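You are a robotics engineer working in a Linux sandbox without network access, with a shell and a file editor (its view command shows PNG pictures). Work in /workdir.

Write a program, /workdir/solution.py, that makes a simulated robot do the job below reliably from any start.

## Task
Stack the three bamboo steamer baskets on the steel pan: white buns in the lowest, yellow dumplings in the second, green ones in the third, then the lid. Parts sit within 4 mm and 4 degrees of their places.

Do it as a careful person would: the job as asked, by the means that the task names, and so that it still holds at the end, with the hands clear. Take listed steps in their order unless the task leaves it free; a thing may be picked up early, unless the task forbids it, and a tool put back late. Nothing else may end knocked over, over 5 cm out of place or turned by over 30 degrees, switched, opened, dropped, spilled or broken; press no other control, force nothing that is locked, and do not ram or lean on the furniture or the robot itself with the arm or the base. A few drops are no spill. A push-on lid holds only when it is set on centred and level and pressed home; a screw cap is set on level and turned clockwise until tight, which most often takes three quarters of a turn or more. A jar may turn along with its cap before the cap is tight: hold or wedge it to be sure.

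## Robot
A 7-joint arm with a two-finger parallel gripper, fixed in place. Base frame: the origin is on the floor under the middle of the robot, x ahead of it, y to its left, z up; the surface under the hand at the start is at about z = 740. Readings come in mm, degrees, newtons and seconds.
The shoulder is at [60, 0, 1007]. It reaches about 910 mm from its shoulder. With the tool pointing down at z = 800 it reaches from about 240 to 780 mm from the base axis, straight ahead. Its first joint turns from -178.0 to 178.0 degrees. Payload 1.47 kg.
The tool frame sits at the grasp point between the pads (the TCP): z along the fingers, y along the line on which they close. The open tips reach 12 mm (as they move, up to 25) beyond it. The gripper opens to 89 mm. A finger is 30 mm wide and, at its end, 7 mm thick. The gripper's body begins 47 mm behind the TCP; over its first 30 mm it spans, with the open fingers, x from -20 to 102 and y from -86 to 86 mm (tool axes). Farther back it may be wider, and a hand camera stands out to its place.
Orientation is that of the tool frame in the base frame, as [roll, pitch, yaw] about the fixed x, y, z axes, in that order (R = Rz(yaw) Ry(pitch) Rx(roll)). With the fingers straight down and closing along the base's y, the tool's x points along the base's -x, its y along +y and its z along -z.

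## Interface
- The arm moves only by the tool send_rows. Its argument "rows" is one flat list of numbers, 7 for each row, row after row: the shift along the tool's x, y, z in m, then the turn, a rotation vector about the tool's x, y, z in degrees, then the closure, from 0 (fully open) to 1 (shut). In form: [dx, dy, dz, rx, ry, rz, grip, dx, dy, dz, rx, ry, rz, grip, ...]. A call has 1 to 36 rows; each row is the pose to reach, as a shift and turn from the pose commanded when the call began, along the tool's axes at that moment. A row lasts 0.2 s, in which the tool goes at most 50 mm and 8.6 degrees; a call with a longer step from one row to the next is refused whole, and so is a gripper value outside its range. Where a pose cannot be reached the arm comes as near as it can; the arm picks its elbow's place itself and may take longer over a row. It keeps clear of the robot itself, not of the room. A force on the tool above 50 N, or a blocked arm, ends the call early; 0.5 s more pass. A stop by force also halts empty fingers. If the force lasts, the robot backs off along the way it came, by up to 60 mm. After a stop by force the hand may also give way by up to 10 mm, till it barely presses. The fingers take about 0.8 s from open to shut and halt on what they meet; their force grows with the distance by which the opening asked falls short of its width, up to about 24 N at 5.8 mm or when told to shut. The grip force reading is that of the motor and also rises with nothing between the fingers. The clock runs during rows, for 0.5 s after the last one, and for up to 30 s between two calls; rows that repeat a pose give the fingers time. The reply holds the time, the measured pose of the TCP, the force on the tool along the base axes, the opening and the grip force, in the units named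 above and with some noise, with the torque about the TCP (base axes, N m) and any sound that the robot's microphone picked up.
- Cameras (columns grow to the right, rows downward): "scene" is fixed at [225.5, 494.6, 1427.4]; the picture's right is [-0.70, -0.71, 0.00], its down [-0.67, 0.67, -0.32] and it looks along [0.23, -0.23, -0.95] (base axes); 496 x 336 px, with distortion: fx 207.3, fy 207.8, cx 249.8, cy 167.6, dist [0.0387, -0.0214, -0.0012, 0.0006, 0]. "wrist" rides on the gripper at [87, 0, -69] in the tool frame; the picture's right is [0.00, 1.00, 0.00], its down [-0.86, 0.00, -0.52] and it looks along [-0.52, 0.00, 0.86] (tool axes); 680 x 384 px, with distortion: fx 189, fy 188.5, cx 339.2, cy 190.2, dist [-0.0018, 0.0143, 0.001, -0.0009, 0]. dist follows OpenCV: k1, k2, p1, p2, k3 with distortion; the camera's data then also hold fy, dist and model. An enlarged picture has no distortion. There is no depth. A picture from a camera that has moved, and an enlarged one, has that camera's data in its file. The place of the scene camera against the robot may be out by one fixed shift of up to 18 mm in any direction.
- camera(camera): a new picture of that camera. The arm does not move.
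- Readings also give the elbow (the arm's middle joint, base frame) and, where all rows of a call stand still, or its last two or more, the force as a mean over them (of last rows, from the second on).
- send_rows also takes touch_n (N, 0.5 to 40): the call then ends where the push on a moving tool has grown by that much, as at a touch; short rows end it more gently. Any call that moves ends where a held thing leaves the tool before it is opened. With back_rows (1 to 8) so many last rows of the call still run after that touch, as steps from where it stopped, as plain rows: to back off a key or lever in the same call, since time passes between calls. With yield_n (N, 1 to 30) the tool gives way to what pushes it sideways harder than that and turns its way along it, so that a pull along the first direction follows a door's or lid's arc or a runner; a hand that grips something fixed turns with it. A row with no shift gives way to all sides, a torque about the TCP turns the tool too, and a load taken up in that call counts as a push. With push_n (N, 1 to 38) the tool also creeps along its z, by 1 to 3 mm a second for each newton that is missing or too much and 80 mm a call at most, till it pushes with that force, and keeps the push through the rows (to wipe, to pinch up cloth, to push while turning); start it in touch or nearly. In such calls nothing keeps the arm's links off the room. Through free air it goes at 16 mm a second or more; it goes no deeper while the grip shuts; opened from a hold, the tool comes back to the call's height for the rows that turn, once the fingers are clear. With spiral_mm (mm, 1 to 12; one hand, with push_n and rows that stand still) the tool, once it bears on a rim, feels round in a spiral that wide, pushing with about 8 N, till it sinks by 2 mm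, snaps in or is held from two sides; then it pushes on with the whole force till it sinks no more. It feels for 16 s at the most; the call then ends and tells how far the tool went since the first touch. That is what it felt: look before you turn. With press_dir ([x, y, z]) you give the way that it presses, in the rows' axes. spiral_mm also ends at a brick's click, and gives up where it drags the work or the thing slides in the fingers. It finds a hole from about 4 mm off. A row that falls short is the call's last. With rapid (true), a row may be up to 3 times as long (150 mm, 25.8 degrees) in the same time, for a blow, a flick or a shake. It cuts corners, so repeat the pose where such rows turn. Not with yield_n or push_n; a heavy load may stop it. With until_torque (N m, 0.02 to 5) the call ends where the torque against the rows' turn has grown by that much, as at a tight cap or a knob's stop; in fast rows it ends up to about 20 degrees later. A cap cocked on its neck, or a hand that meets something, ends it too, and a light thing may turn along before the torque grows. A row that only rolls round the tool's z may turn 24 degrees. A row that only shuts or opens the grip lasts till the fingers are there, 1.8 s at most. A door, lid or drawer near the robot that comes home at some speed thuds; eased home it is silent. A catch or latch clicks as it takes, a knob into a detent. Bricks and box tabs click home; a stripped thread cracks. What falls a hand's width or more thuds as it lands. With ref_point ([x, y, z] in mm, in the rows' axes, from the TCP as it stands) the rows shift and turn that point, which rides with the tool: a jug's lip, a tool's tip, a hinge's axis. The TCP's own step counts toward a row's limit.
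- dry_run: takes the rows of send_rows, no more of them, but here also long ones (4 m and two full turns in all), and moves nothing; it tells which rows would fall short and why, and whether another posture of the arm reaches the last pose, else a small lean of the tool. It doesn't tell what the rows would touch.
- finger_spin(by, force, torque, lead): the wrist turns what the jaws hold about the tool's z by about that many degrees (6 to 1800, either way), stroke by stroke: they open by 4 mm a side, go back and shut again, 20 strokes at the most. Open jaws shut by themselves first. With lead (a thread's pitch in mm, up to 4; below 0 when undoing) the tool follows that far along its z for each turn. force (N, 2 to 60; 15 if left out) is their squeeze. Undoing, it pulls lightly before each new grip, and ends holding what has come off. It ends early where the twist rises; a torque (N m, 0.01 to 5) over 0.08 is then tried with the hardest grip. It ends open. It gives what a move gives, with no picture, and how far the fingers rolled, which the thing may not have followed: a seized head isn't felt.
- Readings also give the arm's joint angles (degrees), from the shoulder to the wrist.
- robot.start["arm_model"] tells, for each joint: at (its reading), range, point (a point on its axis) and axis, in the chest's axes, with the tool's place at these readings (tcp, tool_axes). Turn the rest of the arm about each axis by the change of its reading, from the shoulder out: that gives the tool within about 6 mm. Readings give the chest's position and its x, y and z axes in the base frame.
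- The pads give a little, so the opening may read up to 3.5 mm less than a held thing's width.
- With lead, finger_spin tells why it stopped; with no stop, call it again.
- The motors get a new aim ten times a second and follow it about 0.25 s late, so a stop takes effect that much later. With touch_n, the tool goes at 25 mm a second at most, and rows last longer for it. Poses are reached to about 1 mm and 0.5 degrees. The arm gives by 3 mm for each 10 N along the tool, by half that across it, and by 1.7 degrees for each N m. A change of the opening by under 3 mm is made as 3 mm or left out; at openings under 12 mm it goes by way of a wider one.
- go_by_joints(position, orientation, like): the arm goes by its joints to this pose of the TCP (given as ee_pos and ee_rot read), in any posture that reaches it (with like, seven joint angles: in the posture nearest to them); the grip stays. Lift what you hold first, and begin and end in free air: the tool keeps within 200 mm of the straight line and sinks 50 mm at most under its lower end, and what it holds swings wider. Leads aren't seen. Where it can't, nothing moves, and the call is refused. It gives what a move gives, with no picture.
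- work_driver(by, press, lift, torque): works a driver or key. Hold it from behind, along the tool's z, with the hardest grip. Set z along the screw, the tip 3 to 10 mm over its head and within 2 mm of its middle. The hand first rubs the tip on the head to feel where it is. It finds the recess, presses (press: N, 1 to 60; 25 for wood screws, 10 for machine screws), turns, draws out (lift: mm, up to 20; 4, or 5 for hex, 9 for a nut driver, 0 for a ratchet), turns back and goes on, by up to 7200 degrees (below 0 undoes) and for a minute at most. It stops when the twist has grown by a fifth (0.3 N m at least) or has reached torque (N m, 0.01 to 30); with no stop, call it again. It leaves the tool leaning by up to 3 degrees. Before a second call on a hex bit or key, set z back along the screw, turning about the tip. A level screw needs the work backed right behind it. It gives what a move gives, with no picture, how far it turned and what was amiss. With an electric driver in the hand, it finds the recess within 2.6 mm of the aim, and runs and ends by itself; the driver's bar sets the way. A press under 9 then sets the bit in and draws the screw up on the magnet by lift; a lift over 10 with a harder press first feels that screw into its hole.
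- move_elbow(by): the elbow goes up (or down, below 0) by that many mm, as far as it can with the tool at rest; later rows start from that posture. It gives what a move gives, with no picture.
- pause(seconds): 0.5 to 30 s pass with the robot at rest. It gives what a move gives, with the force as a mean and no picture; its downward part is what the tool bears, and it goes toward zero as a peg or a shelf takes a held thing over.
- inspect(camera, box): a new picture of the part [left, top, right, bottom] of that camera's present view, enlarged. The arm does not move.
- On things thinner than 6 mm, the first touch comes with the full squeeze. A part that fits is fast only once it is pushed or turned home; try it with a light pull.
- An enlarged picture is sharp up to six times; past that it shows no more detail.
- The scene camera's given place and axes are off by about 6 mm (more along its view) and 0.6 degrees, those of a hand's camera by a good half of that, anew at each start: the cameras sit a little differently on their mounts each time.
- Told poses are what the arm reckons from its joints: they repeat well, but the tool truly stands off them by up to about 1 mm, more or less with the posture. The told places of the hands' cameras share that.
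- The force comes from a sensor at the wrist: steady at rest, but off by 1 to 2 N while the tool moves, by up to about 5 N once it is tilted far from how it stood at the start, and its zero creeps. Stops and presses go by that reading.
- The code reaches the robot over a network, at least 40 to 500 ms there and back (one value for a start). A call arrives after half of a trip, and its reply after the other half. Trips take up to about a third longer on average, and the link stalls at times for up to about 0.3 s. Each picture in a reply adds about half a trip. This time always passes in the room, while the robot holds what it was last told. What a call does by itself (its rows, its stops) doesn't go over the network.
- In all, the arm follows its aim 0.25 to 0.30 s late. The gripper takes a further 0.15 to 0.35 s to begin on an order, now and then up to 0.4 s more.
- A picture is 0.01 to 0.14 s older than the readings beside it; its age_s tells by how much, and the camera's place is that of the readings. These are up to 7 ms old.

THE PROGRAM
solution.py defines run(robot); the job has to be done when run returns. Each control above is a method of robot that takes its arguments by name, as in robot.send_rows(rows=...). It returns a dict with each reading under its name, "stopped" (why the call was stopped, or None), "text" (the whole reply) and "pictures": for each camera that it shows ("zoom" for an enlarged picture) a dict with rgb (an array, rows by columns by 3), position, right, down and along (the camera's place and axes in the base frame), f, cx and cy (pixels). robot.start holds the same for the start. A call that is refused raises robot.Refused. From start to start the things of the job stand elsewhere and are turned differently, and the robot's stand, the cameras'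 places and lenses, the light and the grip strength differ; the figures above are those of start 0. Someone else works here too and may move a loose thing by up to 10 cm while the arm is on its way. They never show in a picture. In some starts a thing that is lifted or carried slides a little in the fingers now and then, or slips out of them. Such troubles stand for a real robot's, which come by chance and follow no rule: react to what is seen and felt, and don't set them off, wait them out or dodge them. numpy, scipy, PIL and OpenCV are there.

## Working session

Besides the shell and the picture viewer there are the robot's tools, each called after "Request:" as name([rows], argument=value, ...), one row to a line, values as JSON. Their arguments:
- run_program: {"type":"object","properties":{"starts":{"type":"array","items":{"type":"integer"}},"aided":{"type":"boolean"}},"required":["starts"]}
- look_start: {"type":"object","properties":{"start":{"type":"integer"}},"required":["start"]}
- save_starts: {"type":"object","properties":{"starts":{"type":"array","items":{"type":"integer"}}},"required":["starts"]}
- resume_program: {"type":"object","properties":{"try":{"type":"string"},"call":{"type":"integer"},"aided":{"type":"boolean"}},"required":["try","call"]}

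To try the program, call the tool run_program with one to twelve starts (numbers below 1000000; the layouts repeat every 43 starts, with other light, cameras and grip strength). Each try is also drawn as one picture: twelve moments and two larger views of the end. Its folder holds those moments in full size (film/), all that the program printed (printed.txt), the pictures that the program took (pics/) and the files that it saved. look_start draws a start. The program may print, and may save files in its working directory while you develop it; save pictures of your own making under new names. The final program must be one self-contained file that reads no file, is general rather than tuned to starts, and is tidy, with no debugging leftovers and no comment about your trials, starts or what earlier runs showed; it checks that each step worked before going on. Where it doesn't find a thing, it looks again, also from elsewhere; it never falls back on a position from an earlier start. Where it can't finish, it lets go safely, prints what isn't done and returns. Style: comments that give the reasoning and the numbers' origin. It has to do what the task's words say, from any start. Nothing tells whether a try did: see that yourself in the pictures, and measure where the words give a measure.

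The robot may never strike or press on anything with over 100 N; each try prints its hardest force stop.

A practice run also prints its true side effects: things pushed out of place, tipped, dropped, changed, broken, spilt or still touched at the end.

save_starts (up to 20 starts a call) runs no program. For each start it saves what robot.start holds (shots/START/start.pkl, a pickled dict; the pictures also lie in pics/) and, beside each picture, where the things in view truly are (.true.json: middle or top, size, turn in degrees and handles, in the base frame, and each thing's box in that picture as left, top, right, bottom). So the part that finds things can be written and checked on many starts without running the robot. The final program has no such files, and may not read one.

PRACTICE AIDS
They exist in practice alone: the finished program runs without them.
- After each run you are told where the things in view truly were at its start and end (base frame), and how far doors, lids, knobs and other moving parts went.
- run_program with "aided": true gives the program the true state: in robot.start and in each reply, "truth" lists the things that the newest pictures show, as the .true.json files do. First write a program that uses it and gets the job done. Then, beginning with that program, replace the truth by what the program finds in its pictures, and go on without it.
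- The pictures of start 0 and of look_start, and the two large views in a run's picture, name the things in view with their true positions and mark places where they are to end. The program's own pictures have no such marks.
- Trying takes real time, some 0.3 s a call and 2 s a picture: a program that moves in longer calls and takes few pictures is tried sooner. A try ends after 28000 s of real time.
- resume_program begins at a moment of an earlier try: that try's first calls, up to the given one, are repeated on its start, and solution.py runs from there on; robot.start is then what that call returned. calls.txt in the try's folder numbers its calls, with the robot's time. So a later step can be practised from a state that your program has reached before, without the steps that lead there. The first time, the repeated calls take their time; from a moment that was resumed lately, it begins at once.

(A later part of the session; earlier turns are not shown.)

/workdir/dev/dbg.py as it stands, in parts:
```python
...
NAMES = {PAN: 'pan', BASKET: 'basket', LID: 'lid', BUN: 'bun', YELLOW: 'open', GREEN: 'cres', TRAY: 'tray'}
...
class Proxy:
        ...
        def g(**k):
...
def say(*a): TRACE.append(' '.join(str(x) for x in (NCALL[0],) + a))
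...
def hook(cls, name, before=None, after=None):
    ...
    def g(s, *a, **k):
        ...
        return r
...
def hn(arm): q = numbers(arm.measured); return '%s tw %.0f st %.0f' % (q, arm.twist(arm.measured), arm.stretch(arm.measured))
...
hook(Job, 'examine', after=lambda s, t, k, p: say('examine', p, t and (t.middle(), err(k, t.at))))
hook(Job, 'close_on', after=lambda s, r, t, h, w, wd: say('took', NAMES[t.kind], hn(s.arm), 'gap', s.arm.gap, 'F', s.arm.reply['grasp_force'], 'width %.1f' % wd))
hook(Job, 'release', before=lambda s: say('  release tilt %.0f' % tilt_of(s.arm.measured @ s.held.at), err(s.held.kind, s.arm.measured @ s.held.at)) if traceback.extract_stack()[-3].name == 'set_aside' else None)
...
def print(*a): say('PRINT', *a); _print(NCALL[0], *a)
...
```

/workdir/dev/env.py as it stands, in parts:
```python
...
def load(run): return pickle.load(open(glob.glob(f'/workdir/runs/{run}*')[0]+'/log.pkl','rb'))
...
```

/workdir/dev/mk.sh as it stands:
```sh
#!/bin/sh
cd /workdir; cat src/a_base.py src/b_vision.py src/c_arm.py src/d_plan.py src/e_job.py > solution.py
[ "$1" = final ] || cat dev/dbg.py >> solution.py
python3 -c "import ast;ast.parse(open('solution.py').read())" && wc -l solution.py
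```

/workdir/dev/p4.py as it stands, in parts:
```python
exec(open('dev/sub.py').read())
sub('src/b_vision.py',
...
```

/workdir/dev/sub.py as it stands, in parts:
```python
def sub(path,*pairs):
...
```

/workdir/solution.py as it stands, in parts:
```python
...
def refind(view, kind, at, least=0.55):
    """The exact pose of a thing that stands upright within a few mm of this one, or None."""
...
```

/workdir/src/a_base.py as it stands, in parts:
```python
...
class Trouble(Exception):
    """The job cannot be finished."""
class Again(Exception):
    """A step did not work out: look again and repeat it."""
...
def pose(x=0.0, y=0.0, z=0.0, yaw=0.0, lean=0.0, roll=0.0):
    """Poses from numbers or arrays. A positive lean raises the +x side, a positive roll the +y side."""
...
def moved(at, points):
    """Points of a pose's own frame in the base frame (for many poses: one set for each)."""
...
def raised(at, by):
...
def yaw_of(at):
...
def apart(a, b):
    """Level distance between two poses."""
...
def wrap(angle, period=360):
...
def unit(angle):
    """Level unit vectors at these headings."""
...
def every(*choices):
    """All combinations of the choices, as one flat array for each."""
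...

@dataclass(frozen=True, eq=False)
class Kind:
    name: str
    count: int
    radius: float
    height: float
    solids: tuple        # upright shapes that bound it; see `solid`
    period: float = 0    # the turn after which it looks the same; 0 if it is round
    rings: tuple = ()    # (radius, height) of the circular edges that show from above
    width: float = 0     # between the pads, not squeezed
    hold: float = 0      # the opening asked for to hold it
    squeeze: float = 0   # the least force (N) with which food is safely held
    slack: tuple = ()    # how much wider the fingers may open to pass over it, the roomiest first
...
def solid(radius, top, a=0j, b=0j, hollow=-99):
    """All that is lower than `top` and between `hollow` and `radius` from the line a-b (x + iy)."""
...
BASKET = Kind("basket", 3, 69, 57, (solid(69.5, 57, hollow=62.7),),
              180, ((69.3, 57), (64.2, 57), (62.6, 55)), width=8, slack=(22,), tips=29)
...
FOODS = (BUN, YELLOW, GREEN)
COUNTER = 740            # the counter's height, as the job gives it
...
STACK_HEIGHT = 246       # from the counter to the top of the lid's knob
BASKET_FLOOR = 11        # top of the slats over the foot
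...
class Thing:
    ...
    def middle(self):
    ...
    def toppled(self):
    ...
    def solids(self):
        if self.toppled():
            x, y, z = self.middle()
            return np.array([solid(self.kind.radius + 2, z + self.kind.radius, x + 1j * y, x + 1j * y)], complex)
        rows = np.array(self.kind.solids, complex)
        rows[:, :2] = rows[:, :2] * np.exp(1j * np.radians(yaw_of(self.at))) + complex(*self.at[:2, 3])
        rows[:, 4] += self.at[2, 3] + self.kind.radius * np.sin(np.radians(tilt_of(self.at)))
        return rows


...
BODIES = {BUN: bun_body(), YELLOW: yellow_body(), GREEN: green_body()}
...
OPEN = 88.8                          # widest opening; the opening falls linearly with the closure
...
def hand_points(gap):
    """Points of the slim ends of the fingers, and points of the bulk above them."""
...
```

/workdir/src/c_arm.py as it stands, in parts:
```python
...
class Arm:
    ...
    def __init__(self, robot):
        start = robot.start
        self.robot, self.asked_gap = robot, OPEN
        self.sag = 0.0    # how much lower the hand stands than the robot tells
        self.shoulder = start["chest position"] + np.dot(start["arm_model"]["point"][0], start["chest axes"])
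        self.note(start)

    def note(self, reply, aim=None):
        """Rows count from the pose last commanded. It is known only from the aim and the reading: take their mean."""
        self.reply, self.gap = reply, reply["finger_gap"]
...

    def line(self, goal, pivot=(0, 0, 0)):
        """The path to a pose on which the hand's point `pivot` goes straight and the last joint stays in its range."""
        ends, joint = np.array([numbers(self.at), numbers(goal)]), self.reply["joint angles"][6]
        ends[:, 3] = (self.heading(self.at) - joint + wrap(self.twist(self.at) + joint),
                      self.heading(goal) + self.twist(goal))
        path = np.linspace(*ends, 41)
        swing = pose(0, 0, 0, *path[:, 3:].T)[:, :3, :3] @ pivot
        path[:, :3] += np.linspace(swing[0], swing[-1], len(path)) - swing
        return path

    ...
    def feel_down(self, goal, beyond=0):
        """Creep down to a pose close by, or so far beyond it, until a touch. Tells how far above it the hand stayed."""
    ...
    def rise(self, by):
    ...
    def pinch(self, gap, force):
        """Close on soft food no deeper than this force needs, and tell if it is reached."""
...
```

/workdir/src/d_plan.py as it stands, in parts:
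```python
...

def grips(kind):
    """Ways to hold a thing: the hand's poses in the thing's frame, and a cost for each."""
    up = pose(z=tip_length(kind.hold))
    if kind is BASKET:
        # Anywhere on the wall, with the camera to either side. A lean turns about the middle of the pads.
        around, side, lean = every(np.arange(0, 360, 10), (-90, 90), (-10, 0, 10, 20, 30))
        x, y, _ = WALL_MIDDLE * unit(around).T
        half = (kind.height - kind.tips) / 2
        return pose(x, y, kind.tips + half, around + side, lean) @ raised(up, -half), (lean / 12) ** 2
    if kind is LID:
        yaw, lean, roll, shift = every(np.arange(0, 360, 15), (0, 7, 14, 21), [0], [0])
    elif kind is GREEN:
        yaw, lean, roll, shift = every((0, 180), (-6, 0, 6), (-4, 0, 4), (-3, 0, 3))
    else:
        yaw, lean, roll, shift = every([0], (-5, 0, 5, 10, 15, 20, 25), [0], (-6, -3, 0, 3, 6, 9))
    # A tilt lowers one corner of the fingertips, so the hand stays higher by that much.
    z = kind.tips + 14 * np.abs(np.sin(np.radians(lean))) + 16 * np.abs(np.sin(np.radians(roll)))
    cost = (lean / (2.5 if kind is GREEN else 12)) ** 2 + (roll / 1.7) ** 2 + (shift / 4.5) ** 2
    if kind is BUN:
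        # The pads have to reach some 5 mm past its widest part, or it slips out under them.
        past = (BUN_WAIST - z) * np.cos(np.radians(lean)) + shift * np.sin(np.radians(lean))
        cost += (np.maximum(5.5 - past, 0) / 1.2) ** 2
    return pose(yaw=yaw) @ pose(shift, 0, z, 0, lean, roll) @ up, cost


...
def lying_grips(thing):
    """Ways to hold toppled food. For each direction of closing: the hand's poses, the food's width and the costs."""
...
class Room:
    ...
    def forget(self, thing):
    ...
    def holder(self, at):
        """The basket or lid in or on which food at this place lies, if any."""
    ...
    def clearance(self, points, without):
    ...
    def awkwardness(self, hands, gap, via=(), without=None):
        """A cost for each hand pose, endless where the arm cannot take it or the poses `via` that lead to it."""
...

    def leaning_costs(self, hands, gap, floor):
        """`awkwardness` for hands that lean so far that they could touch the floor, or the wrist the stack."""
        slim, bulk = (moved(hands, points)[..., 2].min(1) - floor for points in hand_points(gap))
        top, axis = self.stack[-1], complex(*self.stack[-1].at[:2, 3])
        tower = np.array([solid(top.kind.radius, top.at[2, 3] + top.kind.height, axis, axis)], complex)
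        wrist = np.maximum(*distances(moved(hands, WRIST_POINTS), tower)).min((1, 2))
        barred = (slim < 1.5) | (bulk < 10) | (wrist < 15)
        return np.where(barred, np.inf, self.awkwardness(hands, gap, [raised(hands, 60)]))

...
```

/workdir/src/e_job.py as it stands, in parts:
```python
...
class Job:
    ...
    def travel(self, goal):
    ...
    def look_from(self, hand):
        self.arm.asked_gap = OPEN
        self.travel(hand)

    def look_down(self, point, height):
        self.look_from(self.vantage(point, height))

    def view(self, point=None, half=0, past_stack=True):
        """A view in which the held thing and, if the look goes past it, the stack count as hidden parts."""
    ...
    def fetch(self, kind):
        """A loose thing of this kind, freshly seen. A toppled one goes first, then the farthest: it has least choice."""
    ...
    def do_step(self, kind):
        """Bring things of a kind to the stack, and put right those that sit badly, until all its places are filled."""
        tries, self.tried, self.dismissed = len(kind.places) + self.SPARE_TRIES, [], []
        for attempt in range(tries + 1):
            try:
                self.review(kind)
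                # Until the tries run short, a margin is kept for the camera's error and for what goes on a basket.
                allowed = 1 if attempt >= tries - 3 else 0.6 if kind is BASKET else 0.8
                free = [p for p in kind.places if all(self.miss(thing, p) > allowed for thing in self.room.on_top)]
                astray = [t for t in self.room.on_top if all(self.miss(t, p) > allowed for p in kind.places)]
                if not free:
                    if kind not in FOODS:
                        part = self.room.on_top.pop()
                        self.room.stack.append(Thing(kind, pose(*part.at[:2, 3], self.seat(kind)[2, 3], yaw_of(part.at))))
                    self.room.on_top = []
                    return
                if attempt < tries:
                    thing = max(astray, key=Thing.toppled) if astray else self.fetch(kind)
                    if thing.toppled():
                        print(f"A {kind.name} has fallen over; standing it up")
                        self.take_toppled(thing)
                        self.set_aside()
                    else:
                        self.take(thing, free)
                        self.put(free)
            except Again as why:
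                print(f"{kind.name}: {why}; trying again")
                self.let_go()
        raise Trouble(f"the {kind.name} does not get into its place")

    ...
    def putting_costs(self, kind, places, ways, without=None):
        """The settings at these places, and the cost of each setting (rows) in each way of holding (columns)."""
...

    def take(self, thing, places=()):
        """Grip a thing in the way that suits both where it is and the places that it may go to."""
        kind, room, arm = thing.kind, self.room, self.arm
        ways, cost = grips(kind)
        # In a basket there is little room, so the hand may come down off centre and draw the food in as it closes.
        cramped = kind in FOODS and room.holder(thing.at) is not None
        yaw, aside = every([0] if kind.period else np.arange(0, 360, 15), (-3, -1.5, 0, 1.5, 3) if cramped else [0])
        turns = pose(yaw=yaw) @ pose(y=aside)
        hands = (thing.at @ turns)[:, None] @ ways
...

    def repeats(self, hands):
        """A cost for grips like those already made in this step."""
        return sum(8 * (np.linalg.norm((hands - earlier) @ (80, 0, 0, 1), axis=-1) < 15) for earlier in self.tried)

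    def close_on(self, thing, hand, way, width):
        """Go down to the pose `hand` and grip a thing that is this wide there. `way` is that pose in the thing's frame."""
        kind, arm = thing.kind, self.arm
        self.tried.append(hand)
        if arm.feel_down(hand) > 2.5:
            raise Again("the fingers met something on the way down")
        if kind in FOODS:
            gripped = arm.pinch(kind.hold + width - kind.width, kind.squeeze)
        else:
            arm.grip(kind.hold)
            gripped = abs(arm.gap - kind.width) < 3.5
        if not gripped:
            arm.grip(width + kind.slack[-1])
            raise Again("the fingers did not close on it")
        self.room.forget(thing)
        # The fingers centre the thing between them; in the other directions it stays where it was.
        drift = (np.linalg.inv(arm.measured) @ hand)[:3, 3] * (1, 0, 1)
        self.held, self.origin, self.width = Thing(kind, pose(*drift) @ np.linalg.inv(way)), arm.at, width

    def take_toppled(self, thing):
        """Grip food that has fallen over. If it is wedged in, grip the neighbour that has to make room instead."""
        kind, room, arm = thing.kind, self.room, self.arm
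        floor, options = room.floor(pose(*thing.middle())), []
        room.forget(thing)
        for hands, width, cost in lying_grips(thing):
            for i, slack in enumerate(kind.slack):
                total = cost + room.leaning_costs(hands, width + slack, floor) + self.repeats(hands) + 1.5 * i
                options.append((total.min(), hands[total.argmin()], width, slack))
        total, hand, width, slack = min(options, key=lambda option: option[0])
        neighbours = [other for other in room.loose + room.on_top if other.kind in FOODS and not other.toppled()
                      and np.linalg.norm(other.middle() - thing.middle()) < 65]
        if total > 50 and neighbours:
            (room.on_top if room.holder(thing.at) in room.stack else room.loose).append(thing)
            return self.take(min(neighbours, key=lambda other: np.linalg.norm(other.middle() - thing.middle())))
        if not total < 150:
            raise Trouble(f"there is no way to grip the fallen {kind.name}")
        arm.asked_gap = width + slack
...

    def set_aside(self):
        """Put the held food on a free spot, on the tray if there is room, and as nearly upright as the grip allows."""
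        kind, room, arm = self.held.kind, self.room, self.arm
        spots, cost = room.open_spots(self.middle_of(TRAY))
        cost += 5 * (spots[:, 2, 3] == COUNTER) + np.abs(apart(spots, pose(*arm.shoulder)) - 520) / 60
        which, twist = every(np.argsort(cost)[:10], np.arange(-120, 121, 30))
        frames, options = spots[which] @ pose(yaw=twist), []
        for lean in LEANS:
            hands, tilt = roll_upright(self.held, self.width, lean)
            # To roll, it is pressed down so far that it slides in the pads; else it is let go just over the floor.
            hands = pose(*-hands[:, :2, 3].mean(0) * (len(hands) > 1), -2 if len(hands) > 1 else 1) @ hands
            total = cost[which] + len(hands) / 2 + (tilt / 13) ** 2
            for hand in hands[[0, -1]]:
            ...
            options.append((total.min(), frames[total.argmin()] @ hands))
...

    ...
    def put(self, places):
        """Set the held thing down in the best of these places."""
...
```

Request:
run_program(starts=[19,23,31,32], aided=true)

```text
start 19: the program ran to its end; ended at 598 s after 325 calls; force stops 0; side effects: none; picture: runs/054_start19/film.png
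truly, at the start (base frame, mm): steel steamer pan middle [454.0, 419.0, 767.0], turned -7.0 degrees; bamboo basket middle [442.0, 164.0, 768.0], turned -39.0 degrees; pork bun middle [227.0, 675.0, 759.0], turned -39.0 degrees; pork bun middle [336.0, 616.0, 759.0], turned -27.0 degrees; pork bun middle [261.0, 608.0, 759.0], turned -15.0 degrees; bamboo basket middle [582.0, 282.0, 768.0], turned -25.0 degrees; open dumpling middle [189.0, 605.0, 760.0], turned -39.0 degrees; open dumpling middle [298.0, 546.0, 760.0], turned -27.0 degrees; open dumpling middle [156.0, 549.0, 760.0], turned -15.0 degrees; open dumpling middle [225.0, 543.0, 760.0], turned -3.0 degrees; bamboo basket middle [606.0, 40.0, 768.0], turned 29.0 degrees; crescent dumpling middle [255.0, 482.0, 758.0], turned -39.0 degrees; crescent dumpling middle [139.0, 479.0, 758.0], turned -27.0 degrees; crescent dumpling middle [212.0, 435.0, 758.0], turned -15.0 degrees; woven steamer lid middle [308.0, 310.0, 766.0], turned 138.0 degrees; blue dim sum tray middle [231.0, 553.0, 746.0], turned -29.0 degrees
truly, at the end (base frame, mm): steel steamer pan middle [454.0, 419.0, 767.0], turned -7.0 degrees; bamboo basket middle [442.0, 164.0, 768.0], turned -39.0 degrees; pork bun middle [429.0, 441.0, 812.0], turned -51.0 degrees; pork bun middle [454.0, 382.0, 812.0], turned -128.0 degrees; pork bun middle [416.0, 398.0, 818.0], turned -8.0 degrees; bamboo basket middle [454.0, 419.0, 814.0], turned -7.0 degrees; open dumpling middle [189.0, 605.0, 760.0], turned -39.0 degrees; open dumpling middle [298.0, 546.0, 760.0], turned -27.0 degrees; open dumpling middle [156.0, 549.0, 760.0], turned -15.0 degrees; open dumpling middle [225.0, 543.0, 760.0], turned -3.0 degrees; bamboo basket middle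 [606.0, 40.0, 768.0], turned 29.0 degrees; crescent dumpling middle [255.0, 482.0, 758.0], turned -39.0 degrees; crescent dumpling middle [139.0, 479.0, 758.0], turned -27.0 degrees; crescent dumpling middle [212.0, 435.0, 758.0], turned -15.0 degrees; woven steamer lid middle [308.0, 310.0, 766.0], turned 138.0 degrees; dim sum leaflet middle [618.0, 616.0, 873.0], turned -45.0 degrees
163 white bun: dropped on purpose; trying again
174 A white bun has fallen over; standing it up
178 white bun: the fingers met something on the way down; trying again
189 A white bun has fallen over; standing it up
191 white bun: the fingers met something on the way down; trying again
202 A white bun has fallen over; standing it up
206 white bun: the fingers met something on the way down; trying again
217 A white bun has fallen over; standing it up
221 white bun: the fingers met something on the way down; trying again
232 A white bun has fallen over; standing it up
236 white bun: the fingers met something on the way down; trying again
247 A white bun has fallen over; standing it up
251 white bun: the fingers met something on the way down; trying again
262 A white bun has fallen over; standing it up
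266 white bun: the fingers met something on the way down; trying again
277 A white bun has fallen over; standing it up
282 white bun: the fingers met something on the way down; trying again
294 A white bun has fallen over; standing it up
298 white bun: the fingers met something on the way down; trying again
309 A white bun has fallen over; standing it up
313 white bun: the fingers met something on the way down; trying again
324 Stopped: the white bun does not get into its place. Not done: white bun, basket, yellow dumpling, basket, green dumpling, lid.
calls 325 pics 98 real 310 cpu 46

start 23: the program ran to its end; ended at 1066 s after 551 calls; force stops 0; side effects: none; picture: runs/054_start23/film.png
truly, at the start (base frame, mm): steel steamer pan middle [454.0, 348.0, 767.0], turned -7.0 degrees; bamboo basket middle [457.0, 84.0, 768.0], turned -47.0 degrees; pork bun middle [234.0, 548.0, 759.0], turned -47.0 degrees; pork bun middle [334.0, 474.0, 759.0], turned -35.0 degrees; pork bun middle [258.0, 476.0, 759.0], turned -23.0 degrees; bamboo basket middle [592.0, 217.0, 768.0], turned -20.0 degrees; open dumpling middle [186.0, 484.0, 760.0], turned -47.0 degrees; open dumpling middle [286.0, 410.0, 760.0], turned -35.0 degrees; open dumpling middle [146.0, 433.0, 760.0], turned -23.0 degrees; open dumpling middle [214.0, 417.0, 760.0], turned -11.0 degrees; bamboo basket middle [631.0, -28.0, 768.0], turned 17.0 degrees; crescent dumpling middle [235.0, 353.0, 758.0], turned -47.0 degrees; crescent dumpling middle [120.0, 366.0, 758.0], turned -35.0 degrees; crescent dumpling middle [186.0, 312.0, 758.0], turned -23.0 degrees; woven steamer lid middle [337.0, 206.0, 766.0], turned 133.0 degrees; blue dim sum tray middle [221.0, 427.0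, 746.0], turned -37.0 degrees
truly, at the end (base frame, mm): steel steamer pan middle [454.0, 348.0, 767.0], turned -7.0 degrees; bamboo basket middle [456.0, 347.0, 912.0], turned -7.0 degrees; pork bun middle [450.0, 315.0, 812.0], turned -125.0 degrees; bamboo basket middle [454.0, 347.0, 814.0], turned -7.0 degrees; open dumpling middle [424.0, 339.0, 862.0], turned 178.0 degrees; open dumpling middle [464.0, 316.0, 862.0], turned -39.0 degrees; open dumpling middle [486.0, 356.0, 862.0], turned -98.0 degrees; open dumpling middle [447.0, 378.0, 862.0], turned 180.0 degrees; bamboo basket middle [455.0, 347.0, 863.0], turned 172.0 degrees; crescent dumpling middle [491.0, 363.0, 909.0], turned 112.0 degrees; crescent dumpling middle [450.0, 358.0, 904.0], turned 28.0 degrees; crescent dumpling middle [186.0, 312.0, 758.0], turned -23.0 degrees; woven steamer lid middle [337.0, 206.0, 766.0], turned 133.0 degrees; dim sum leaflet middle [618.0, 527.0, 873.0], turned -47.0 degrees; blue dim sum tray middle [221.0, 427.0, 746.0], turned -37.0 degrees
107 white bun: dropped on purpose; trying again
118 A white bun has fallen over; standing it up
144 A white bun has fallen over; standing it up
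178 A white bun has fallen over; standing it up
308 yellow dumpling: dropped on purpose; trying again
319 A yellow dumpling has fallen over; standing it up
354 A yellow dumpling has fallen over; standing it up
531 green dumpling: dropped on purpose; trying again
550 A green dumpling has fallen over; standing it up
550 Stopped: there is no way to grip the green dumpling. Not done: green dumpling, lid.
calls 551 pics 136 real 514 cpu 54

start 31: the program ran to its end; ended at 855 s after 438 calls; force stops 0; side effects: none; picture: runs/054_start31/film.png
truly, at the start (base frame, mm): steel steamer pan middle [419.0, 383.0, 767.0], turned -7.0 degrees; bamboo basket middle [427.0, 108.0, 768.0], turned -53.0 degrees; pork bun middle [166.0, 652.0, 759.0], turned -34.0 degrees; pork bun middle [279.0, 602.0, 759.0], turned -22.0 degrees; pork bun middle [205.0, 587.0, 759.0], turned -10.0 degrees; bamboo basket middle [549.0, 249.0, 768.0], turned -26.0 degrees; open dumpling middle [133.0, 579.0, 760.0], turned -34.0 degrees; open dumpling middle [247.0, 528.0, 760.0], turned -22.0 degrees; open dumpling middle [105.0, 520.0, 760.0], turned -10.0 degrees; open dumpling middle [175.0, 520.0, 760.0], turned 2.0 degrees; bamboo basket middle [645.0, 95.0, 768.0], turned -45.0 degrees; crescent dumpling middle [209.0, 462.0, 758.0], turned -34.0 degrees; crescent dumpling middle [95.0, 449.0, 758.0], turned -22.0 degrees; crescent dumpling middle [171.0, 411.0, 758.0], turned -10.0 degrees; woven steamer lid middle [271.0, 276.0, 766.0], turned 136.0 degrees; red gift box right front ear middle [-117.0, 614.0, 741.0], turned to -0.0 degrees (shut 90.0, open 0.0)
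truly, at the end (base frame, mm): steel steamer pan middle [419.0, 383.0, 767.0], turned -7.0 degrees; bamboo basket middle [427.0, 108.0, 768.0], turned -53.0 degrees; pork bun middle [415.0, 352.0, 812.0], turned 109.0 degrees; pork bun middle [393.0, 403.0, 812.0], turned 106.0 degrees; pork bun middle [448.0, 396.0, 812.0], turned -3.0 degrees; bamboo basket middle [419.0, 383.0, 863.0], turned -7.0 degrees; open dumpling middle [389.0, 376.0, 862.0], turned 30.0 degrees; open dumpling middle [427.0, 353.0, 862.0], turned 35.0 degrees; open dumpling middle [106.0, 523.0, 760.0], turned -9.0 degrees; open dumpling middle [411.0, 414.0, 862.0], turned 22.0 degrees; bamboo basket middle [419.0, 384.0, 814.0], turned -7.0 degrees; crescent dumpling middle [209.0, 462.0, 758.0], turned -34.0 degrees; crescent dumpling middle [95.0, 449.0, 758.0], turned -22.0 degrees; crescent dumpling middle [171.0, 411.0, 758.0], turned -10.0 degrees; woven steamer lid middle [271.0, 276.0, 766.0], turned 136.0 degrees; dim sum leaflet middle [566.0, 573.0, 873.0], turned -44.0 degrees
truly, parts that move: red gift box right front ear turns from 90 (shut) to 0 (open) degrees: -0 at the start, -0 to -0 on the way, -0 at the end
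132 white bun: dropped on purpose; trying again
148 A white bun has fallen over; standing it up
259 yellow dumpling: dropped on purpose; trying again
334 yellow dumpling: the hand did not get there; trying again
354 yellow dumpling: the hand did not get there; trying again
374 yellow dumpling: the hand did not get there; trying again
394 yellow dumpling: the hand did not get there; trying again
404 yellow dumpling: the hand did not get there; trying again
410 yellow dumpling: the hand did not get there; trying again
416 yellow dumpling: the hand did not get there; trying again
422 yellow dumpling: the hand did not get there; trying again
428 yellow dumpling: the hand did not get there; trying again
434 yellow dumpling: the hand did not get there; trying again
437 Stopped: the yellow dumpling does not get into its place. Not done: yellow dumpling, basket, green dumpling, lid.
calls 438 pics 110 real 394 cpu 42

start 32: the program ran to its end; ended at 441 s after 261 calls; force stops 0; side effects: none; picture: runs/054_start32/film.png
truly, at the start (base frame, mm): steel steamer pan middle [348.0, 454.0, 767.0], turned -7.0 degrees; bamboo basket middle [352.0, 185.0, 768.0], turned -47.0 degrees; pork bun middle [139.0, 674.0, 759.0], turned -54.0 degrees; pork bun middle [228.0, 588.0, 759.0], turned -42.0 degrees; pork bun middle [154.0, 600.0, 759.0], turned -30.0 degrees; bamboo basket middle [486.0, 323.0, 768.0], turned -20.0 degrees; open dumpling middle [84.0, 617.0, 760.0], turned -54.0 degrees; open dumpling middle [172.0, 531.0, 760.0], turned -42.0 degrees; open dumpling middle [37.0, 572.0, 760.0], turned -30.0 degrees; open dumpling middle [102.0, 547.0, 760.0], turned -18.0 degrees; bamboo basket middle [590.0, 155.0, 768.0], turned 136.0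 degrees; crescent dumpling middle [114.0, 481.0, 758.0], turned -54.0 degrees; crescent dumpling middle [2.0, 509.0, 758.0], turned -42.0 degrees; crescent dumpling middle [60.0, 447.0, 758.0], turned -30.0 degrees; woven steamer lid middle [215.0, 305.0, 766.0], turned 134.0 degrees; blue dim sum tray middle [110.0, 556.0, 746.0], turned -44.0 degrees
truly, at the end (base frame, mm): steel steamer pan middle [348.0, 454.0, 767.0], turned -7.0 degrees; bamboo basket middle [352.0, 185.0, 768.0], turned -47.0 degrees; pork bun middle [344.0, 422.0, 812.0], turned 28.0 degrees; pork bun middle [323.0, 472.0, 812.0], turned -35.0 degrees; pork bun middle [378.0, 466.0, 812.0], turned -97.0 degrees; bamboo basket middle [349.0, 453.0, 863.0], turned -7.0 degrees; open dumpling middle [224.0, 429.0, 756.0], turned 3.0 degrees; open dumpling middle [172.0, 531.0, 760.0], turned -42.0 degrees; open dumpling middle [37.0, 572.0, 760.0], turned -30.0 degrees; open dumpling middle [102.0, 547.0, 760.0], turned -18.0 degrees; bamboo basket middle [347.0, 453.0, 814.0], turned 172.0 degrees; crescent dumpling middle [114.0, 481.0, 758.0], turned -54.0 degrees; crescent dumpling middle [2.0, 509.0, 758.0], turned -42.0 degrees; crescent dumpling middle [60.0, 447.0, 758.0], turned -30.0 degrees; woven steamer lid middle [215.0, 305.0, 766.0], turned 134.0 degrees; blue dim sum tray middle [110.0, 556.0, 746.0], turned -44.0 degrees
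59 white bun: it is no longer where it was; trying again
149 white bun: dropped on purpose; trying again
220 yellow dumpling: dropped on purpose; trying again
232 A yellow dumpling has fallen over; standing it up
233 yellow dumpling: the hand did not get there; trying again
235 yellow dumpling: the hand did not get there; trying again
237 yellow dumpling: the hand did not get there; trying again
239 yellow dumpling: the hand did not get there; trying again
241 yellow dumpling: the hand did not get there; trying again
243 yellow dumpling: the hand did not get there; trying again
245 yellow dumpling: the hand did not get there; trying again
247 yellow dumpling: the hand did not get there; trying again
249 yellow dumpling: the hand did not get there; trying again
251 yellow dumpling: the hand did not get there; trying again
253 yellow dumpling: the hand did not get there; trying again
255 yellow dumpling: the hand did not get there; trying again
257 yellow dumpling: the hand did not get there; trying again
259 yellow dumpling: the hand did not get there; trying again
260 Stopped: the yellow dumpling does not get into its place. Not done: yellow dumpling, basket, green dumpling, lid.
calls 261 pics 65 real 214 cpu 24
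```

```bash
cd /workdir; f(){ awk -v a=$2 -v b=$3 '$1>=a && $1<=b' runs/054_start$1/trace.txt | grep -v '^ *miss\|scan\|review\|PRINT\|pinch\|fetch' | sed 's/time_s.*ee_pos/pos/; s/force.*joint angles/J/' | cut -c1-330; echo; }; f 19 160 210; f 23 105 200; f 23 305 380; f 23 528 551; f 31 130 172;  f 31 259 336 | tail -8; f 32 218 236
python3 - <<'E'
import numpy as np
np.set_printoptions(precision=0,suppress=True,linewidth=200)
for s,a,b in ((31,310,340),(32,218,237)):
    J=np.load(f'runs/054_start{s}/joints.npy'); print(J[(J[:,0]>=a)&(J[:,0]<=b)])
E
```

```text
160 took bun [259.9 610.1 771.4 119.9  -5.    0. ] tw 48 st 581 gap 41.5 F 0.6 width 44.0
160 DROP white bun basket [438.  419.9 843. ]
162 NEW pork bun [415.0, 397.0, 818.0] yaw -7.0 tilt 87
174 examine [414.7 402.6 812.5] (array([414.5, 397.7, 817.1]), 'err [-0.5  0.7 -0.9] yaw 0.0 tilt 92.1/87')
178   down short 41.7 touch [-0.1, -0.4, 0.7] [450.7 384.5 866.3   0.2   5.1  -0.1] tw -44 st 468 xy 0.9
189 examine [414.8 401.6 812.5] (array([414.6, 397.8, 817.3]), 'err [-0.4  0.8 -0.7] yaw 0.0 tilt 92.6/87')
191   down short 41.5 touch [0.0, -0.6, 0.9] [ 451.2  384.1  866.1 -179.8   -5.     0.2] tw 136 st 469 xy 0.2
202 examine [415.  401.7 812.5] (array([414.7, 398. , 817.2]), 'err [-0.3  1.  -0.8] yaw 0.0 tilt 92.6/87')
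206   down short 41.4 touch [0.5, -0.2, 0.5] [451.1 384.4 866.    0.2   5.1  -0.2] tw -44 st 469 xy 0.5

106 NEW pork bun [483.0, 383.0, 819.0] yaw -60.0 tilt 100
118 examine [476.4 381.  812.5] (array([482.4, 382.1, 816.7]), 'err [-0.6 -0.9 -2.3] yaw 0.0 tilt 99.5/100')
120   down short -0.5  [-0.2, 0.7, 0.5] [426.4 365.  824.1 -30.2  -5.   -0.1] tw -75 st 452 xy 0.4
126 took bun [426.5 365.1 824.5 -30.2  -5.   -0. ] tw -75 st 452 gap 42.2 F 0.7 width 44.0
128   down short -0.0  [-0.5, 0.5, 0.2] [252.3 472.9 774.   98.1  -0.1  -0.1] tw 30 st 435 xy 0.4
129   release tilt 5 err [-0.   1.2  0.4] yaw 0.0 tilt 4.9/5
130 NEW pork bun [252.0, 475.0, 759.0] yaw 113.0 tilt 0
144 examine [476.1 381.4 812.5] (array([482.5, 382.1, 816.7]), 'err [ 0.5 -0.9 -2.3] yaw 0.0 tilt 98.7/100')
146   down short -0.0  [-0.5, 0.8, 0.6] [474.9 377.9 830.9  51.4  -0.1   0.2] tw 9 st 491 xy 0.3
147 STOP stopped in row 2: the held thing left the tool; the commanded pose is now the measured one [-0.2, 0.8, 0.4] 39.9
160 took bun [475.1 377.9 830.8  51.4  -0.    0.1] tw 9 st 490 gap 39.1 F 0.2 width 41.4
162   down short -0.5  [-0.1, 0.6, -0.5] [300.2 476.2 776.7   2.4  29.9  -0.1] tw -61 st 411 xy 0.2
163   release tilt 77 err [ 0.2  0.3 -2.5] yaw 0.0 tilt 77.4/78
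164 NEW pork bun [316.0, 471.0, 765.0] yaw -141.0 tilt 87
176 examine [313.2 472.3 755.5] (array([316.1, 470.5, 763.4]), 'err [ 0.1 -0.5 -1.6] yaw 0.0 tilt 86.8/87')
180   down short -0.4  [-0.5, 0.9, 0.3] [317.1 469.7 778.5 132.   20.    0. ] tw 71 st 438 xy 0.2
195 STOP stopped in row 2: the held thing left the tool; the commanded pose is now the measured one [-0.4, 1.1, 0.2] 41.0

305 took open [187.5 485.  781.7  44.7  -4.9  -0. ] tw -31 st 445 gap 30.4 F 1.4 width 33.0
305 DROP yellow dumpling basket [469.7 348.7 892. ]
307 NEW open dumpling [470.0, 319.0, 862.0] yaw -27.0 tilt 90
319 examine [470.8 318.6 862. ] (array([470.2, 318.3, 861.1]), 'err [-0.8  0.3 -0.9] yaw 0.0 tilt 94.4/90')
321   down short -0.1  [-0.1, 0.9, 0.5] [474.1 326.5 880.2  62.7  -9.9  -0.1] tw 24 st 508 xy 0.3
322 STOP stopped in row 2: the held thing left the tool; the commanded pose is now the measured one [-0.2, 0.9, 0.6] 31.9
335 took open [474.1 326.5 880.6  62.7  -9.9   0. ] tw 24 st 508 gap 31.5 F 0.7 width 32.9
337   down short 0.5  [0.6, 0.7, -0.2] [299.1 472.4 776.  154.1 -30.1  -0.2] tw 91 st 465 xy 0.3
338   release tilt 74 err [ 0.7 -0.4 -1.6] yaw 0.0 tilt 74.3/75
339 NEW open dumpling [302.0, 471.0, 760.0] yaw 64.0 tilt 90
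352 examine [303.2 471.1 756. ] (array([302.1, 470.8, 758.9]), 'err [ 0.1 -0.2 -1.1] yaw 0.0 tilt 89.3/90')
356   down short 0.3  [-0.4, 1.7, 0.3] [307.1 468.6 775.7 153.4  20.2   0. ] tw 91 st 462 xy 0.8
369 took open [307.1 468.6 775.8 153.4  20.2   0. ] tw 91 st 462 gap 31.2 F 1.0 width 33.0
373   down short 0.8  [-0.2, 1.7, 1.5] [189.3 475.7 777.9  14.5 -29.9   0.2] tw -60 st 492 xy 0.7
374   release tilt 39 err [-0.4 -0.  -3.1] yaw 0.0 tilt 39.3/41
375 NEW open dumpling [201.0, 479.0, 760.0] yaw -152.0 tilt 0

528 took cres [119.3 366.4 771.2 -34.5  -0.2  -0. ] tw -115 st 295 gap 27.0 F 0.6 width 28.0
528 DROP green dumpling basket [464.3 334.6 941. ]
530 NEW crescent dumpling [450.0, 358.0, 904.0] yaw 28.0 tilt 119
542 examine [449.6 354.3 909. ] (array([449.5, 357.6, 902.4]), 'err [-0.5 -0.4 -1.6] yaw -0.1 tilt 120.1/119')
550 examine [485.6 363.3 909. ] (array([490.8, 361.6, 909. ]), 'err [-0.2 -1.4  0. ] yaw -0.6 tilt 0.0/0')

148 examine [288.2 499.  755.5] (array([291.8, 497.6, 760.4]), 'err [ 0.8 -0.4 -0.6] yaw 0.0 tilt 36.7/29')
150   down short -0.0  [-0.1, -0.2, 0.4] [289.2 498.9 774.5 156.6  19.7  -0.1] tw 91 st 481 xy 0.3
172 STOP stopped in row 2: the held thing left the tool; the commanded pose is now the measured one [0.0, 0.1, 0.1] 41.1

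314 hold 32.6 0.7 err [-0.2 -0.4  0.6] yaw 0.0 tilt 0.1/0
315   offset [ 0.5 -0.4  0. ] raised [ 0.4 -0.3  0.2]
317   down short -0.3  [0.0, 0.0, 0.4] [410.8 414.6 882.1  95.5  -0.1   0.1] tw 46 st 483 xy 0.6
327   down short 0.3  [0.1, 0.1, 0.6] [107.8 518.  780.  135.    0.2   0.2] tw 50 st 445 xy 0.3
333 took open [107.8 518.  780.1 135.    0.2   0.2] tw 50 st 445 gap 31.8 F 0.5 width 33.0
334 TEXT pos: [438.8, 396.7, 940.7] | ee_rot: [179.9, 0.3, -166.4] | J: [-126.0, -63.3, 139.8, 28.8, -144.7, -93.4, 22.3] | elbow: [252.0, 206.0, 1103.0] | out of reach, approached as far as the arm can: row 24 (row 24: joint 6 at its end (1 is at the shoulder); short by 7.0 mm and 1.0 degrees) | joints allow a turn about the to
335 hold 31.8 0.1 err [-0.1  0.   0.3] yaw 0.0 tilt 0.3/1

219 NEW open dumpling [224.0, 429.0, 756.0] yaw 3.0 tilt 90
232 TEXT pos: [229.0, 397.3, 842.9] | ee_rot: [-180.0, -13.8, 38.9] | J: [-58.6, -34.7, 112.0, 115.4, -139.2, -43.2, 173.7] | elbow: [6.0, 182.2, 1236.8] | out of reach, approached as far as the arm can: row 6 (row 6: the arm would meet the robot's body; short by 12.0 mm and 3.0 degrees) | joints allow a turn about the tool's z 
232 examine [223.  425.6 756. ] (array([223. , 427.5, 755.8]), 'err [-1.  -1.5 -0.2] yaw 0.0 tilt 92.5/90')
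233 TEXT pos: [229.0, 397.1, 866.4] | ee_rot: [-180.0, -13.9, 38.9] | J: [-55.9, -34.1, 108.1, 113.9, -140.7, -46.4, 174.8] | elbow: [2.0, 174.8, 1241.2] | out of reach, approached as far as the arm can: row 3 (row 3: the arm would meet the robot's body; short by 8.0 mm and 0.0 degrees) | joints allow a turn about the tool's z o
234 TEXT pos: [228.9, 397.2, 871.4] | ee_rot: [-179.9, -13.9, 38.9] | J: [-55.3, -33.9, 107.3, 113.6, -141.1, -47.2, 175.1] | elbow: [1.0, 174.2, 1241.0] | out of reach, approached as far as the arm can: row 2 (row 2: the arm would meet the robot's body; short by 7.0 mm and 0.0 degrees) | joints allow a turn about the tool's z o
235 TEXT pos: [228.8, 396.9, 877.6] | ee_rot: [-179.9, -13.9, 38.9] | J: [-54.7, -33.9, 106.3, 113.2, -141.4, -48.1, 175.4] | elbow: [0.2, 172.1, 1242.0] | out of reach, approached as far as the arm can: row 1 (row 1: the arm would meet the robot's body; short by 3.0 mm and 0.0 degrees) | joints allow a turn about the tool's z o
236 TEXT pos: [228.8, 396.8, 882.1] | ee_rot: [-179.9, -13.9, 38.9] | J: [-54.2, -33.8, 105.6, 112.9, -141.6, -48.7, 175.6] | elbow: [-1.1, 171.1, 1243.0] | out of reach, approached as far as the arm can: row 2 (row 2: the arm would meet the robot's body; short by 8.0 mm and 0.0 degrees) | joints allow a turn about the tool's z 

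[[ 310.  -79.  -66.  126.   68. -128.  -70.  154.  175.  520.  780.]
 [ 311.  -79.  -66.  126.   68. -128.  -70.  154.  175.  520.  780.]
 [ 312.  -79.  -66.  126.   68. -128.  -70.  154.  175.  520.  780.]
 [ 313. -117.  -64.  121.   36. -130.  -95.  117.  411.  415.  948.]
 [ 316. -117.  -64.  121.   36. -130.  -95.  117.  411.  415.  948.]
 [ 317. -111.  -62.  126.   53. -134.  -83.  112.  411.  415.  882.]
 [ 318. -111.  -62.  126.   53. -134.  -83.  112.  411.  414.  882.]
 [ 319. -113.  -62.  123.   46. -132.  -90.  114.  410.  414.  925.]
 [ 320.  -82.  -30.  102.   90. -143.  -72.  150.  375.  333. 1033.]
 [ 322.  -57.  -32.  111.   94. -141.  -63.  149.  167.  464.  967.]
 [ 324.  -73.  -56.  134.   71. -141.  -68.  105.  108.  518.  819.]
 [ 326.  -74.  -56.  137.   71. -143.  -67.  107.  108.  517.  819.]
 [ 327.  -75.  -59.  138.   72. -140.  -64.  104.  108.  518.  780.]
 [ 328.  -75.  -59.  138.   72. -140.  -64.  104.  108.  518.  780.]
 [ 329.  -75.  -59.  138.   72. -140.  -64.  104.  108.  518.  780.]
 [ 330.  -75.  -59.  138.   72. -140.  -64.  104.  108.  518.  780.]
 [ 331.  -75.  -59.  138.   72. -140.  -64.  104.  108.  518.  780.]
 [ 332.  -75.  -59.  138.   72. -140.  -64.  104.  108.  518.  780.]
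 [ 333.  -75.  -59.  138.   72. -140.  -64.  104.  108.  518.  780.]
 [ 334. -126.  -63.  140.   29. -145.  -93.   22.  439.  397.  941.]
 [ 336.  -71.  -58.  127.   70. -134.  -73.  103.  108.  519.  841.]
 [ 337.  -70.  -63.  128.   73. -130.  -67.  100.  108.  519.  780.]
 [ 338.  -70.  -63.  128.   73. -130.  -67.  100.  108.  519.  780.]
 [ 339.  -70.  -59.  126.   72. -133.  -71.  101.  108.  519.  823.]
 [ 340.  -80.  -38.   92.   90. -134.  -77.  143.  375.  334. 1034.]]
[[ 218.  -29.   56.   77.  144. -172.   15.  104.  219.  424.  834.]
 [ 219.  -29.   56.   77.  144. -172.   15.  104.  219.  424.  834.]
 [ 220.  -34.   56.   81.  145. -161.   13.   94.  219.  424.  864.]
 [ 221.  -40.   50.   90.  145. -148.    8.   88.  220.  424.  913.]
 [ 222.  -89.  -23.  131.   81. -159.  -70.  163.  316.  399. 1043.]
 [ 224.  -56.  -32.  119.   87. -145.  -65.  153.  106.  491.  979.]
 [ 226.  -61.  -30.  120.  116. -136.  -42.  139.  180.  423.  839.]
 [ 228.  -35.  -14.   99.  136. -148.  -32.  145.  150.  337.  839.]
 [ 230.  -46.  -18.   96.  136. -142.  -34.  139.  222.  310.  839.]
 [ 232.  -59.  -35.  112.  115. -139.  -43.  174.  229.  397.  843.]
 [ 233.  -56.  -34.  108.  114. -141.  -46.  175.  229.  397.  866.]
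 [ 234.  -55.  -34.  107.  114. -141.  -47.  175.  229.  397.  871.]
 [ 235.  -55.  -34.  106.  113. -141.  -48.  175.  229.  397.  878.]
 [ 236.  -54.  -34.  106.  113. -142.  -49.  176.  229.  397.  882.]
 [ 237.  -54.  -34.  106.  113. -142.  -49.  176.  229.  397.  882.]]
```

```bash
cd /workdir; python3 - <<'E'
import numpy as np
np.set_printoptions(precision=0,suppress=True,linewidth=200)
for s,b in ((19,160),(23,551),(31,128),(32,145)):
    J=np.load(f'runs/054_start{s}/joints.npy'); J=J[J[:,0]<b]; print(J.min(0)[1:8],J.max(0)[1:8])
E
f(){ awk -v a=$2 -v b=$3 '$1>=a && $1<=b' runs/054_start$1/trace.txt | grep -v '^ *miss\|scan\|review\|PRINT\|pinch\|fetch' | cut -c1-200; echo; }; f 23 196 220; f 31 173 200
cat > /tmp/ed.py <<'E'
exec(open('dev/sub.py').read())
sub('src/a_base.py',
('''            x, y, z = self.middle()
            return np.array([solid(self.kind.radius + 2, z + self.kind.radius, x + 1j * y, x + 1j * y)], complex)
''','''            # A band along the inside of its outline from above.
            body, ways = moved(self.at, BODIES[self.kind]), unit(np.arange(0, 360, 20))
            corners = (body[(body @ ways.T).argmax(0)] - 6 * ways) @ (1, 1j, 0)
            return np.array([solid(6, body[:, 2].max(), a, b) for a, b in zip(corners, np.roll(corners, 1))], complex)
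'''))
sub('src/d_plan.py',
('''def grips(kind):''','''@dataclass
class Grip:
    thing: Thing
    cost: float
    approach: np.ndarray    # the hand's pose in the thing's frame before the fingers close
    way: np.ndarray         # the same once they have closed; a round thing's frame is turned to suit
    width: float            # of the thing between the pads
    slack: float            # how much wider the fingers are on the way down
    lift: float             # how far above its place the hand waits


def grips(kind):'''),
('''    def leaning_costs(self, hands, gap, floor):''','''    def blocked(self, grip):
        """Whether the fingers would not quite fit in beside the thing."""
        slim = moved(grip.thing.at @ grip.approach, hand_points(grip.width + grip.slack)[0])
        return not grip.cost < 150 or self.clearance(slim[None], grip.thing)[0] < 0

    def leaning_costs(self, hands, gap, floor, without=None):'''),
('self.awkwardness(hands, gap, [raised(hands, 60)]))','self.awkwardness(hands, gap, [raised(hands, 60)], without))'))
s=open('src/e_job.py').read()
a=s.index('    def take(self'); b=s.index('    def set_aside(')
s=s[:a]+'''    def repeats(self, hands):
        """A cost for grips like those already made in this step."""
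        return sum(8 * (np.linalg.norm((hands - earlier) @ (80, 0, 0, 1), axis=-1) < 15) for earlier in self.tried)

    def upright_grip(self, thing, places):
        """The grip that suits both where a thing stands and the places, if any, that it may go to."""
        kind, room = thing.kind, self.room
        ways, cost = grips(kind)
        # In a basket there is little room, so the hand may come down off centre and draw the food in as it closes.
        cramped = kind in FOODS and room.holder(thing.at) is not None
        yaw, aside = every([0] if kind.period else np.arange(0, 360, 15), (-3, -1.5, 0, 1.5, 3) if cramped else [0])
        approaches = (pose(yaw=yaw) @ pose(y=aside))[:, None] @ ways
        hands = thing.at @ approaches
        lift = (BASKET.height - BASKET_FLOOR if cramped else kind.height) - kind.tips + self.HOVER
        cost = cost + (aside[:, None] / 1.5) ** 2 + self.repeats(hands)
        if places:
            cost += self.putting_costs(kind, places, ways, thing)[1].min(0)
        total = np.array([cost + room.awkwardness(hands, kind.width + slack, [raised(hands, lift)], thing) + 1.5 * i
                          for i, slack in enumerate(kind.slack)])
        opening, turn, way = np.unravel_index(total.argmin(), total.shape)
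        return Grip(thing, total.min(), approaches[turn, way], ways[way], kind.width, kind.slack[opening], lift)

    def best_grip(self, thing, places=()):
        if not thing.toppled():
            return self.upright_grip(thing, places)
        floor, options = self.room.floor(pose(*thing.middle())), []
        for hands, width, cost in lying_grips(thing):
            for i, slack in enumerate(thing.kind.slack):
                total = cost + self.room.leaning_costs(hands, width + slack, floor, thing) + self.repeats(hands) + 1.5 * i
                way = np.linalg.inv(thing.at) @ hands[total.argmin()]
                options.append(Grip(thing, total.min(), way, way, width, slack, 60))
        return min(options, key=lambda grip: grip.cost)

    def bring(self, thing, places):
        """Move a thing to one of these places. If it is toppled or wedged in, deal with that instead."""
        room, grip = self.room, self.best_grip(thing, places)
        if thing.kind in FOODS and room.blocked(grip):
            others = [self.best_grip(other) for other in room.loose + room.on_top if other.kind in FOODS
                      and 0 < np.linalg.norm(other.middle() - thing.middle()) < 70]
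            grip = min([other for other in others if not room.blocked(other)] or [grip], key=lambda other: other.cost)
        if not grip.cost < 150:
            raise Trouble(f"there is no way to grip the {thing.kind.name}")
        self.take(grip)
        if grip.thing is thing and not thing.toppled():
            self.put(places)
        else:
            print(f"Standing a {grip.thing.kind.name} on a free spot first.")
            self.set_aside()

    def take(self, grip):
        thing, kind, arm = grip.thing, grip.thing.kind, self.arm
        hand = thing.at @ grip.approach
        self.tried.append(hand)
        arm.asked_gap = grip.width + grip.slack
        if thing.toppled():
            # Whatever comes of this grip, it will have to be looked at anew.
            self.room.forget(thing)
        self.travel(raised(hand, grip.lift))
        if thing in self.room.loose:
            # A last look, from the posture of the grip: someone may have moved it while the arm was on its way.
            at = refind(self.view(thing.middle(), kind.radius + 25), kind, thing.at)
            if at is None or apart(at, thing.at) > 6 or abs(wrap(yaw_of(at) - yaw_of(thing.at))) > 8:
                raise Again("it is no longer where it was")
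            hand = at @ grip.approach
            self.travel(raised(hand, grip.lift))
        if arm.feel_down(hand) > 2.5:
            raise Again("the fingers met something on the way down")
        if kind in FOODS:
            gripped = arm.pinch(kind.hold + grip.width - kind.width, kind.squeeze)
        else:
            arm.grip(kind.hold)
            gripped = abs(arm.gap - kind.width) < 3.5
        if not gripped:
            arm.grip(grip.width + kind.slack[-1])
            raise Again("the fingers did not close on it")
        self.room.forget(thing)
        # The fingers centre the thing between them; in the other directions it stays where it was.
        drift = (np.linalg.inv(arm.measured) @ hand)[:3, 3] * (1, 0, 1)
        self.held, self.origin, self.width = Thing(kind, pose(*drift) @ np.linalg.inv(grip.way)), arm.at, grip.width

'''+s[b:]
open('src/e_job.py','w').write(s)
sub('src/e_job.py',
('''                    thing = max(astray, key=Thing.toppled) if astray else self.fetch(kind)
                    if thing.toppled():
                        print(f"A {kind.name} has fallen over; standing it up")
                        self.take_toppled(thing)
                        self.set_aside()
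                    else:
                        self.take(thing, free)
                        self.put(free)
''','''                    self.bring(max(astray, key=Thing.toppled) if astray else self.fetch(kind), free)
'''),
('''        self.arm.asked_gap = OPEN
        self.travel(hand)
''','''        self.arm.asked_gap = OPEN
        if self.arm.flipped():
            with suppress(Again):
                self.travel(self.arm.home)
            self.arm.go_home()
        self.travel(hand)
'''))
sub('src/c_arm.py',
('''        self.note(start)

''','''        self.note(start)
        self.home = self.measured

'''),
('''    def line(self, goal''','''    def flipped(self):
        """Whether the wrist has swung through its straight pose into the other posture, which soon runs out of range."""
        return self.reply["joint angles"][5] < 0 or abs(self.reply["joint angles"][4]) > 110

    def go_home(self):
        """Back to the pose and posture of the start, high over the counter. The hand may sink by 50 mm on the way."""
        start = self.robot.start
        self.rise(max(COUNTER + STACK_HEIGHT + 70 - self.at[2, 3], 0))
        with suppress(self.robot.Refused):
            self.note(self.robot.go_by_joints(position=[float(x) for x in start["ee_pos"]],
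                                              orientation=[float(x) for x in start["ee_rot"]],
                                              like=[float(x) for x in start["joint angles"]]))

    def line(self, goal'''))
sub('dev/dbg.py',("hook(Job, 'close_on', after=lambda s, r, t, h, w, wd: say('took', NAMES[t.kind], hn(s.arm), 'gap', s.arm.gap, 'F', s.arm.reply['grasp_force'], 'width %.1f' % wd))",
"""hook(Job, 'take', before=lambda s, g: say('grip cost %.1f' % g.cost, 'BLOCKED' * bool(s.room.blocked(g))), after=lambda s, r, g: say('took', NAMES[g.thing.kind], hn(s.arm), 'gap', s.arm.gap, 'F', s.arm.reply['grasp_force'], 'width %.1f' % g.width))
hook(Arm, 'go_home', after=lambda s, r: say('HOME', s.reply['joint angles'], s.reply['ee_pos']))"""))
E
python3 /tmp/ed.py; sh dev/mk.sh; cat dev/e25.py >> solution.py; python3 - <<'E'
import pickle,glob,numpy as np
print(np.array([pickle.load(open(f,'rb'))['ee_pos'] for f in glob.glob('/workdir/shots/*/start.pkl')]).T.round().tolist())
E
```

```text
[  31.  -45.  -24.   59.  -32.   13. -113.] [ 77.  59.  36. 157.   3.  74. 119.]
[ -68.  -34.  -33.   87.  -73.   -4. -154.] [ 70.  43. 122. 162. 142.  98. 160.]
[  36.  -47.  -40.   82.  -28.   11. -117.] [ 98.  46.  25. 156.  18.  70. 134.]
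[  27.  -44.  -16.   70.  -30.   12. -109.] [ 86.  51.  44. 157.  11.  73. 127.]
203 STOP stopped in row 2: the held thing left the tool; the commanded pose is now the measured one [-0.2, 1.1, 0.1] 41.4
216 took bun [316.5 469.6 778.8 132.4  20.   -0.1] tw 71 st 438 gap 40.7 F 1.2 width 43.9
218   down short -0.1  [0.1, 0.8, -0.2] [318.  479.9 776.8 152.  -29.9  -0.1] tw 90 st 482 xy 0.6
219 STOP stopped in row 5: the held thing left the tool; the commanded pose is now the measured one [-0.1, 1.0, 0.8] 40.7
219   release tilt 37 err [ 2.9 -1.6 -1.8] yaw 0.0 tilt 36.9/23
220 NEW pork bun [317.0, 482.0, 759.0] yaw -163.0 tilt 0

178 took bun [289.6 498.7 774.4 156.7  20.1  -0.3] tw 91 st 480 gap 40.7 F 0.4 width 43.9
180   down short 0.4 touch [0.0, -0.4, 0.8] [202.1 588.  771.2 135.5 -20.1  -0.2] tw 59 st 578 xy 0.3
181   release tilt 3 err [ 0.8 -0.6 -0.9] yaw 0.0 tilt 3.4/12
182 NEW pork bun [211.0, 580.0, 759.0] yaw -59.0 tilt 0
194   down short -0.3  [-0.1, 0.1, 0.5] [209.5 581.3 771.3 135.   -4.9   0.1] tw 59 st 536 xy 0.6

1754 solution.py
[[404.0, -117.0, 274.0, 445.0, 118.0, 256.0, -15.0, 444.0, 399.0, 58.0, -91.0, -126.0, 364.0, 219.0, 198.0, -91.0, -16.0, 357.0, 7.0, 57.0, 56.0, 355.0, 95.0, 366.0, 450.0, 445.0, 413.0, -97.0, 83.0, -82.0, 470.0, 361.0, 454.0, 224.0, 176.0, 312.0, 222.0, 116.0, -29.0, 176.0, 188.0, 304.0, 156.0], [349.0, 516.0, 275.0, 291.0, 444.0, 335.0, 416.0, 279.0, 105.0, 462.0, 419.0, 457.0, 391.0, 371.0, 348.0, 505.0, 457.0, 128.0, 414.0, 389.0, 432.0, 297.0, 469.0, 282.0, 107.0, 77.0, 208.0, 359.0, 353.0, 405.0, 253.0, 289.0, 150.0, 459.0, 474.0, 323.0, 331.0, 402.0, 532.0, 342.0, 412.0, 435.0, 393.0], [1044.0, 991.0, 994.0, 1075.0, 1082.0, 1079.0, 999.0, 1046.0, 1056.0, 1035.0, 1046.0, 996.0, 1089.0, 1098.0, 1000.0, 1022.0, 1082.0, 1056.0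, 1092.0, 1056.0, 1067.0, 1098.0, 995.0, 1091.0, 1020.0, 1053.0, 1058.0, 1015.0, 1038.0, 1097.0, 1003.0, 1085.0, 996.0, 1091.0, 1011.0, 991.0, 998.0, 1021.0, 1089.0, 1020.0, 1069.0, 1074.0, 1098.0]]
```

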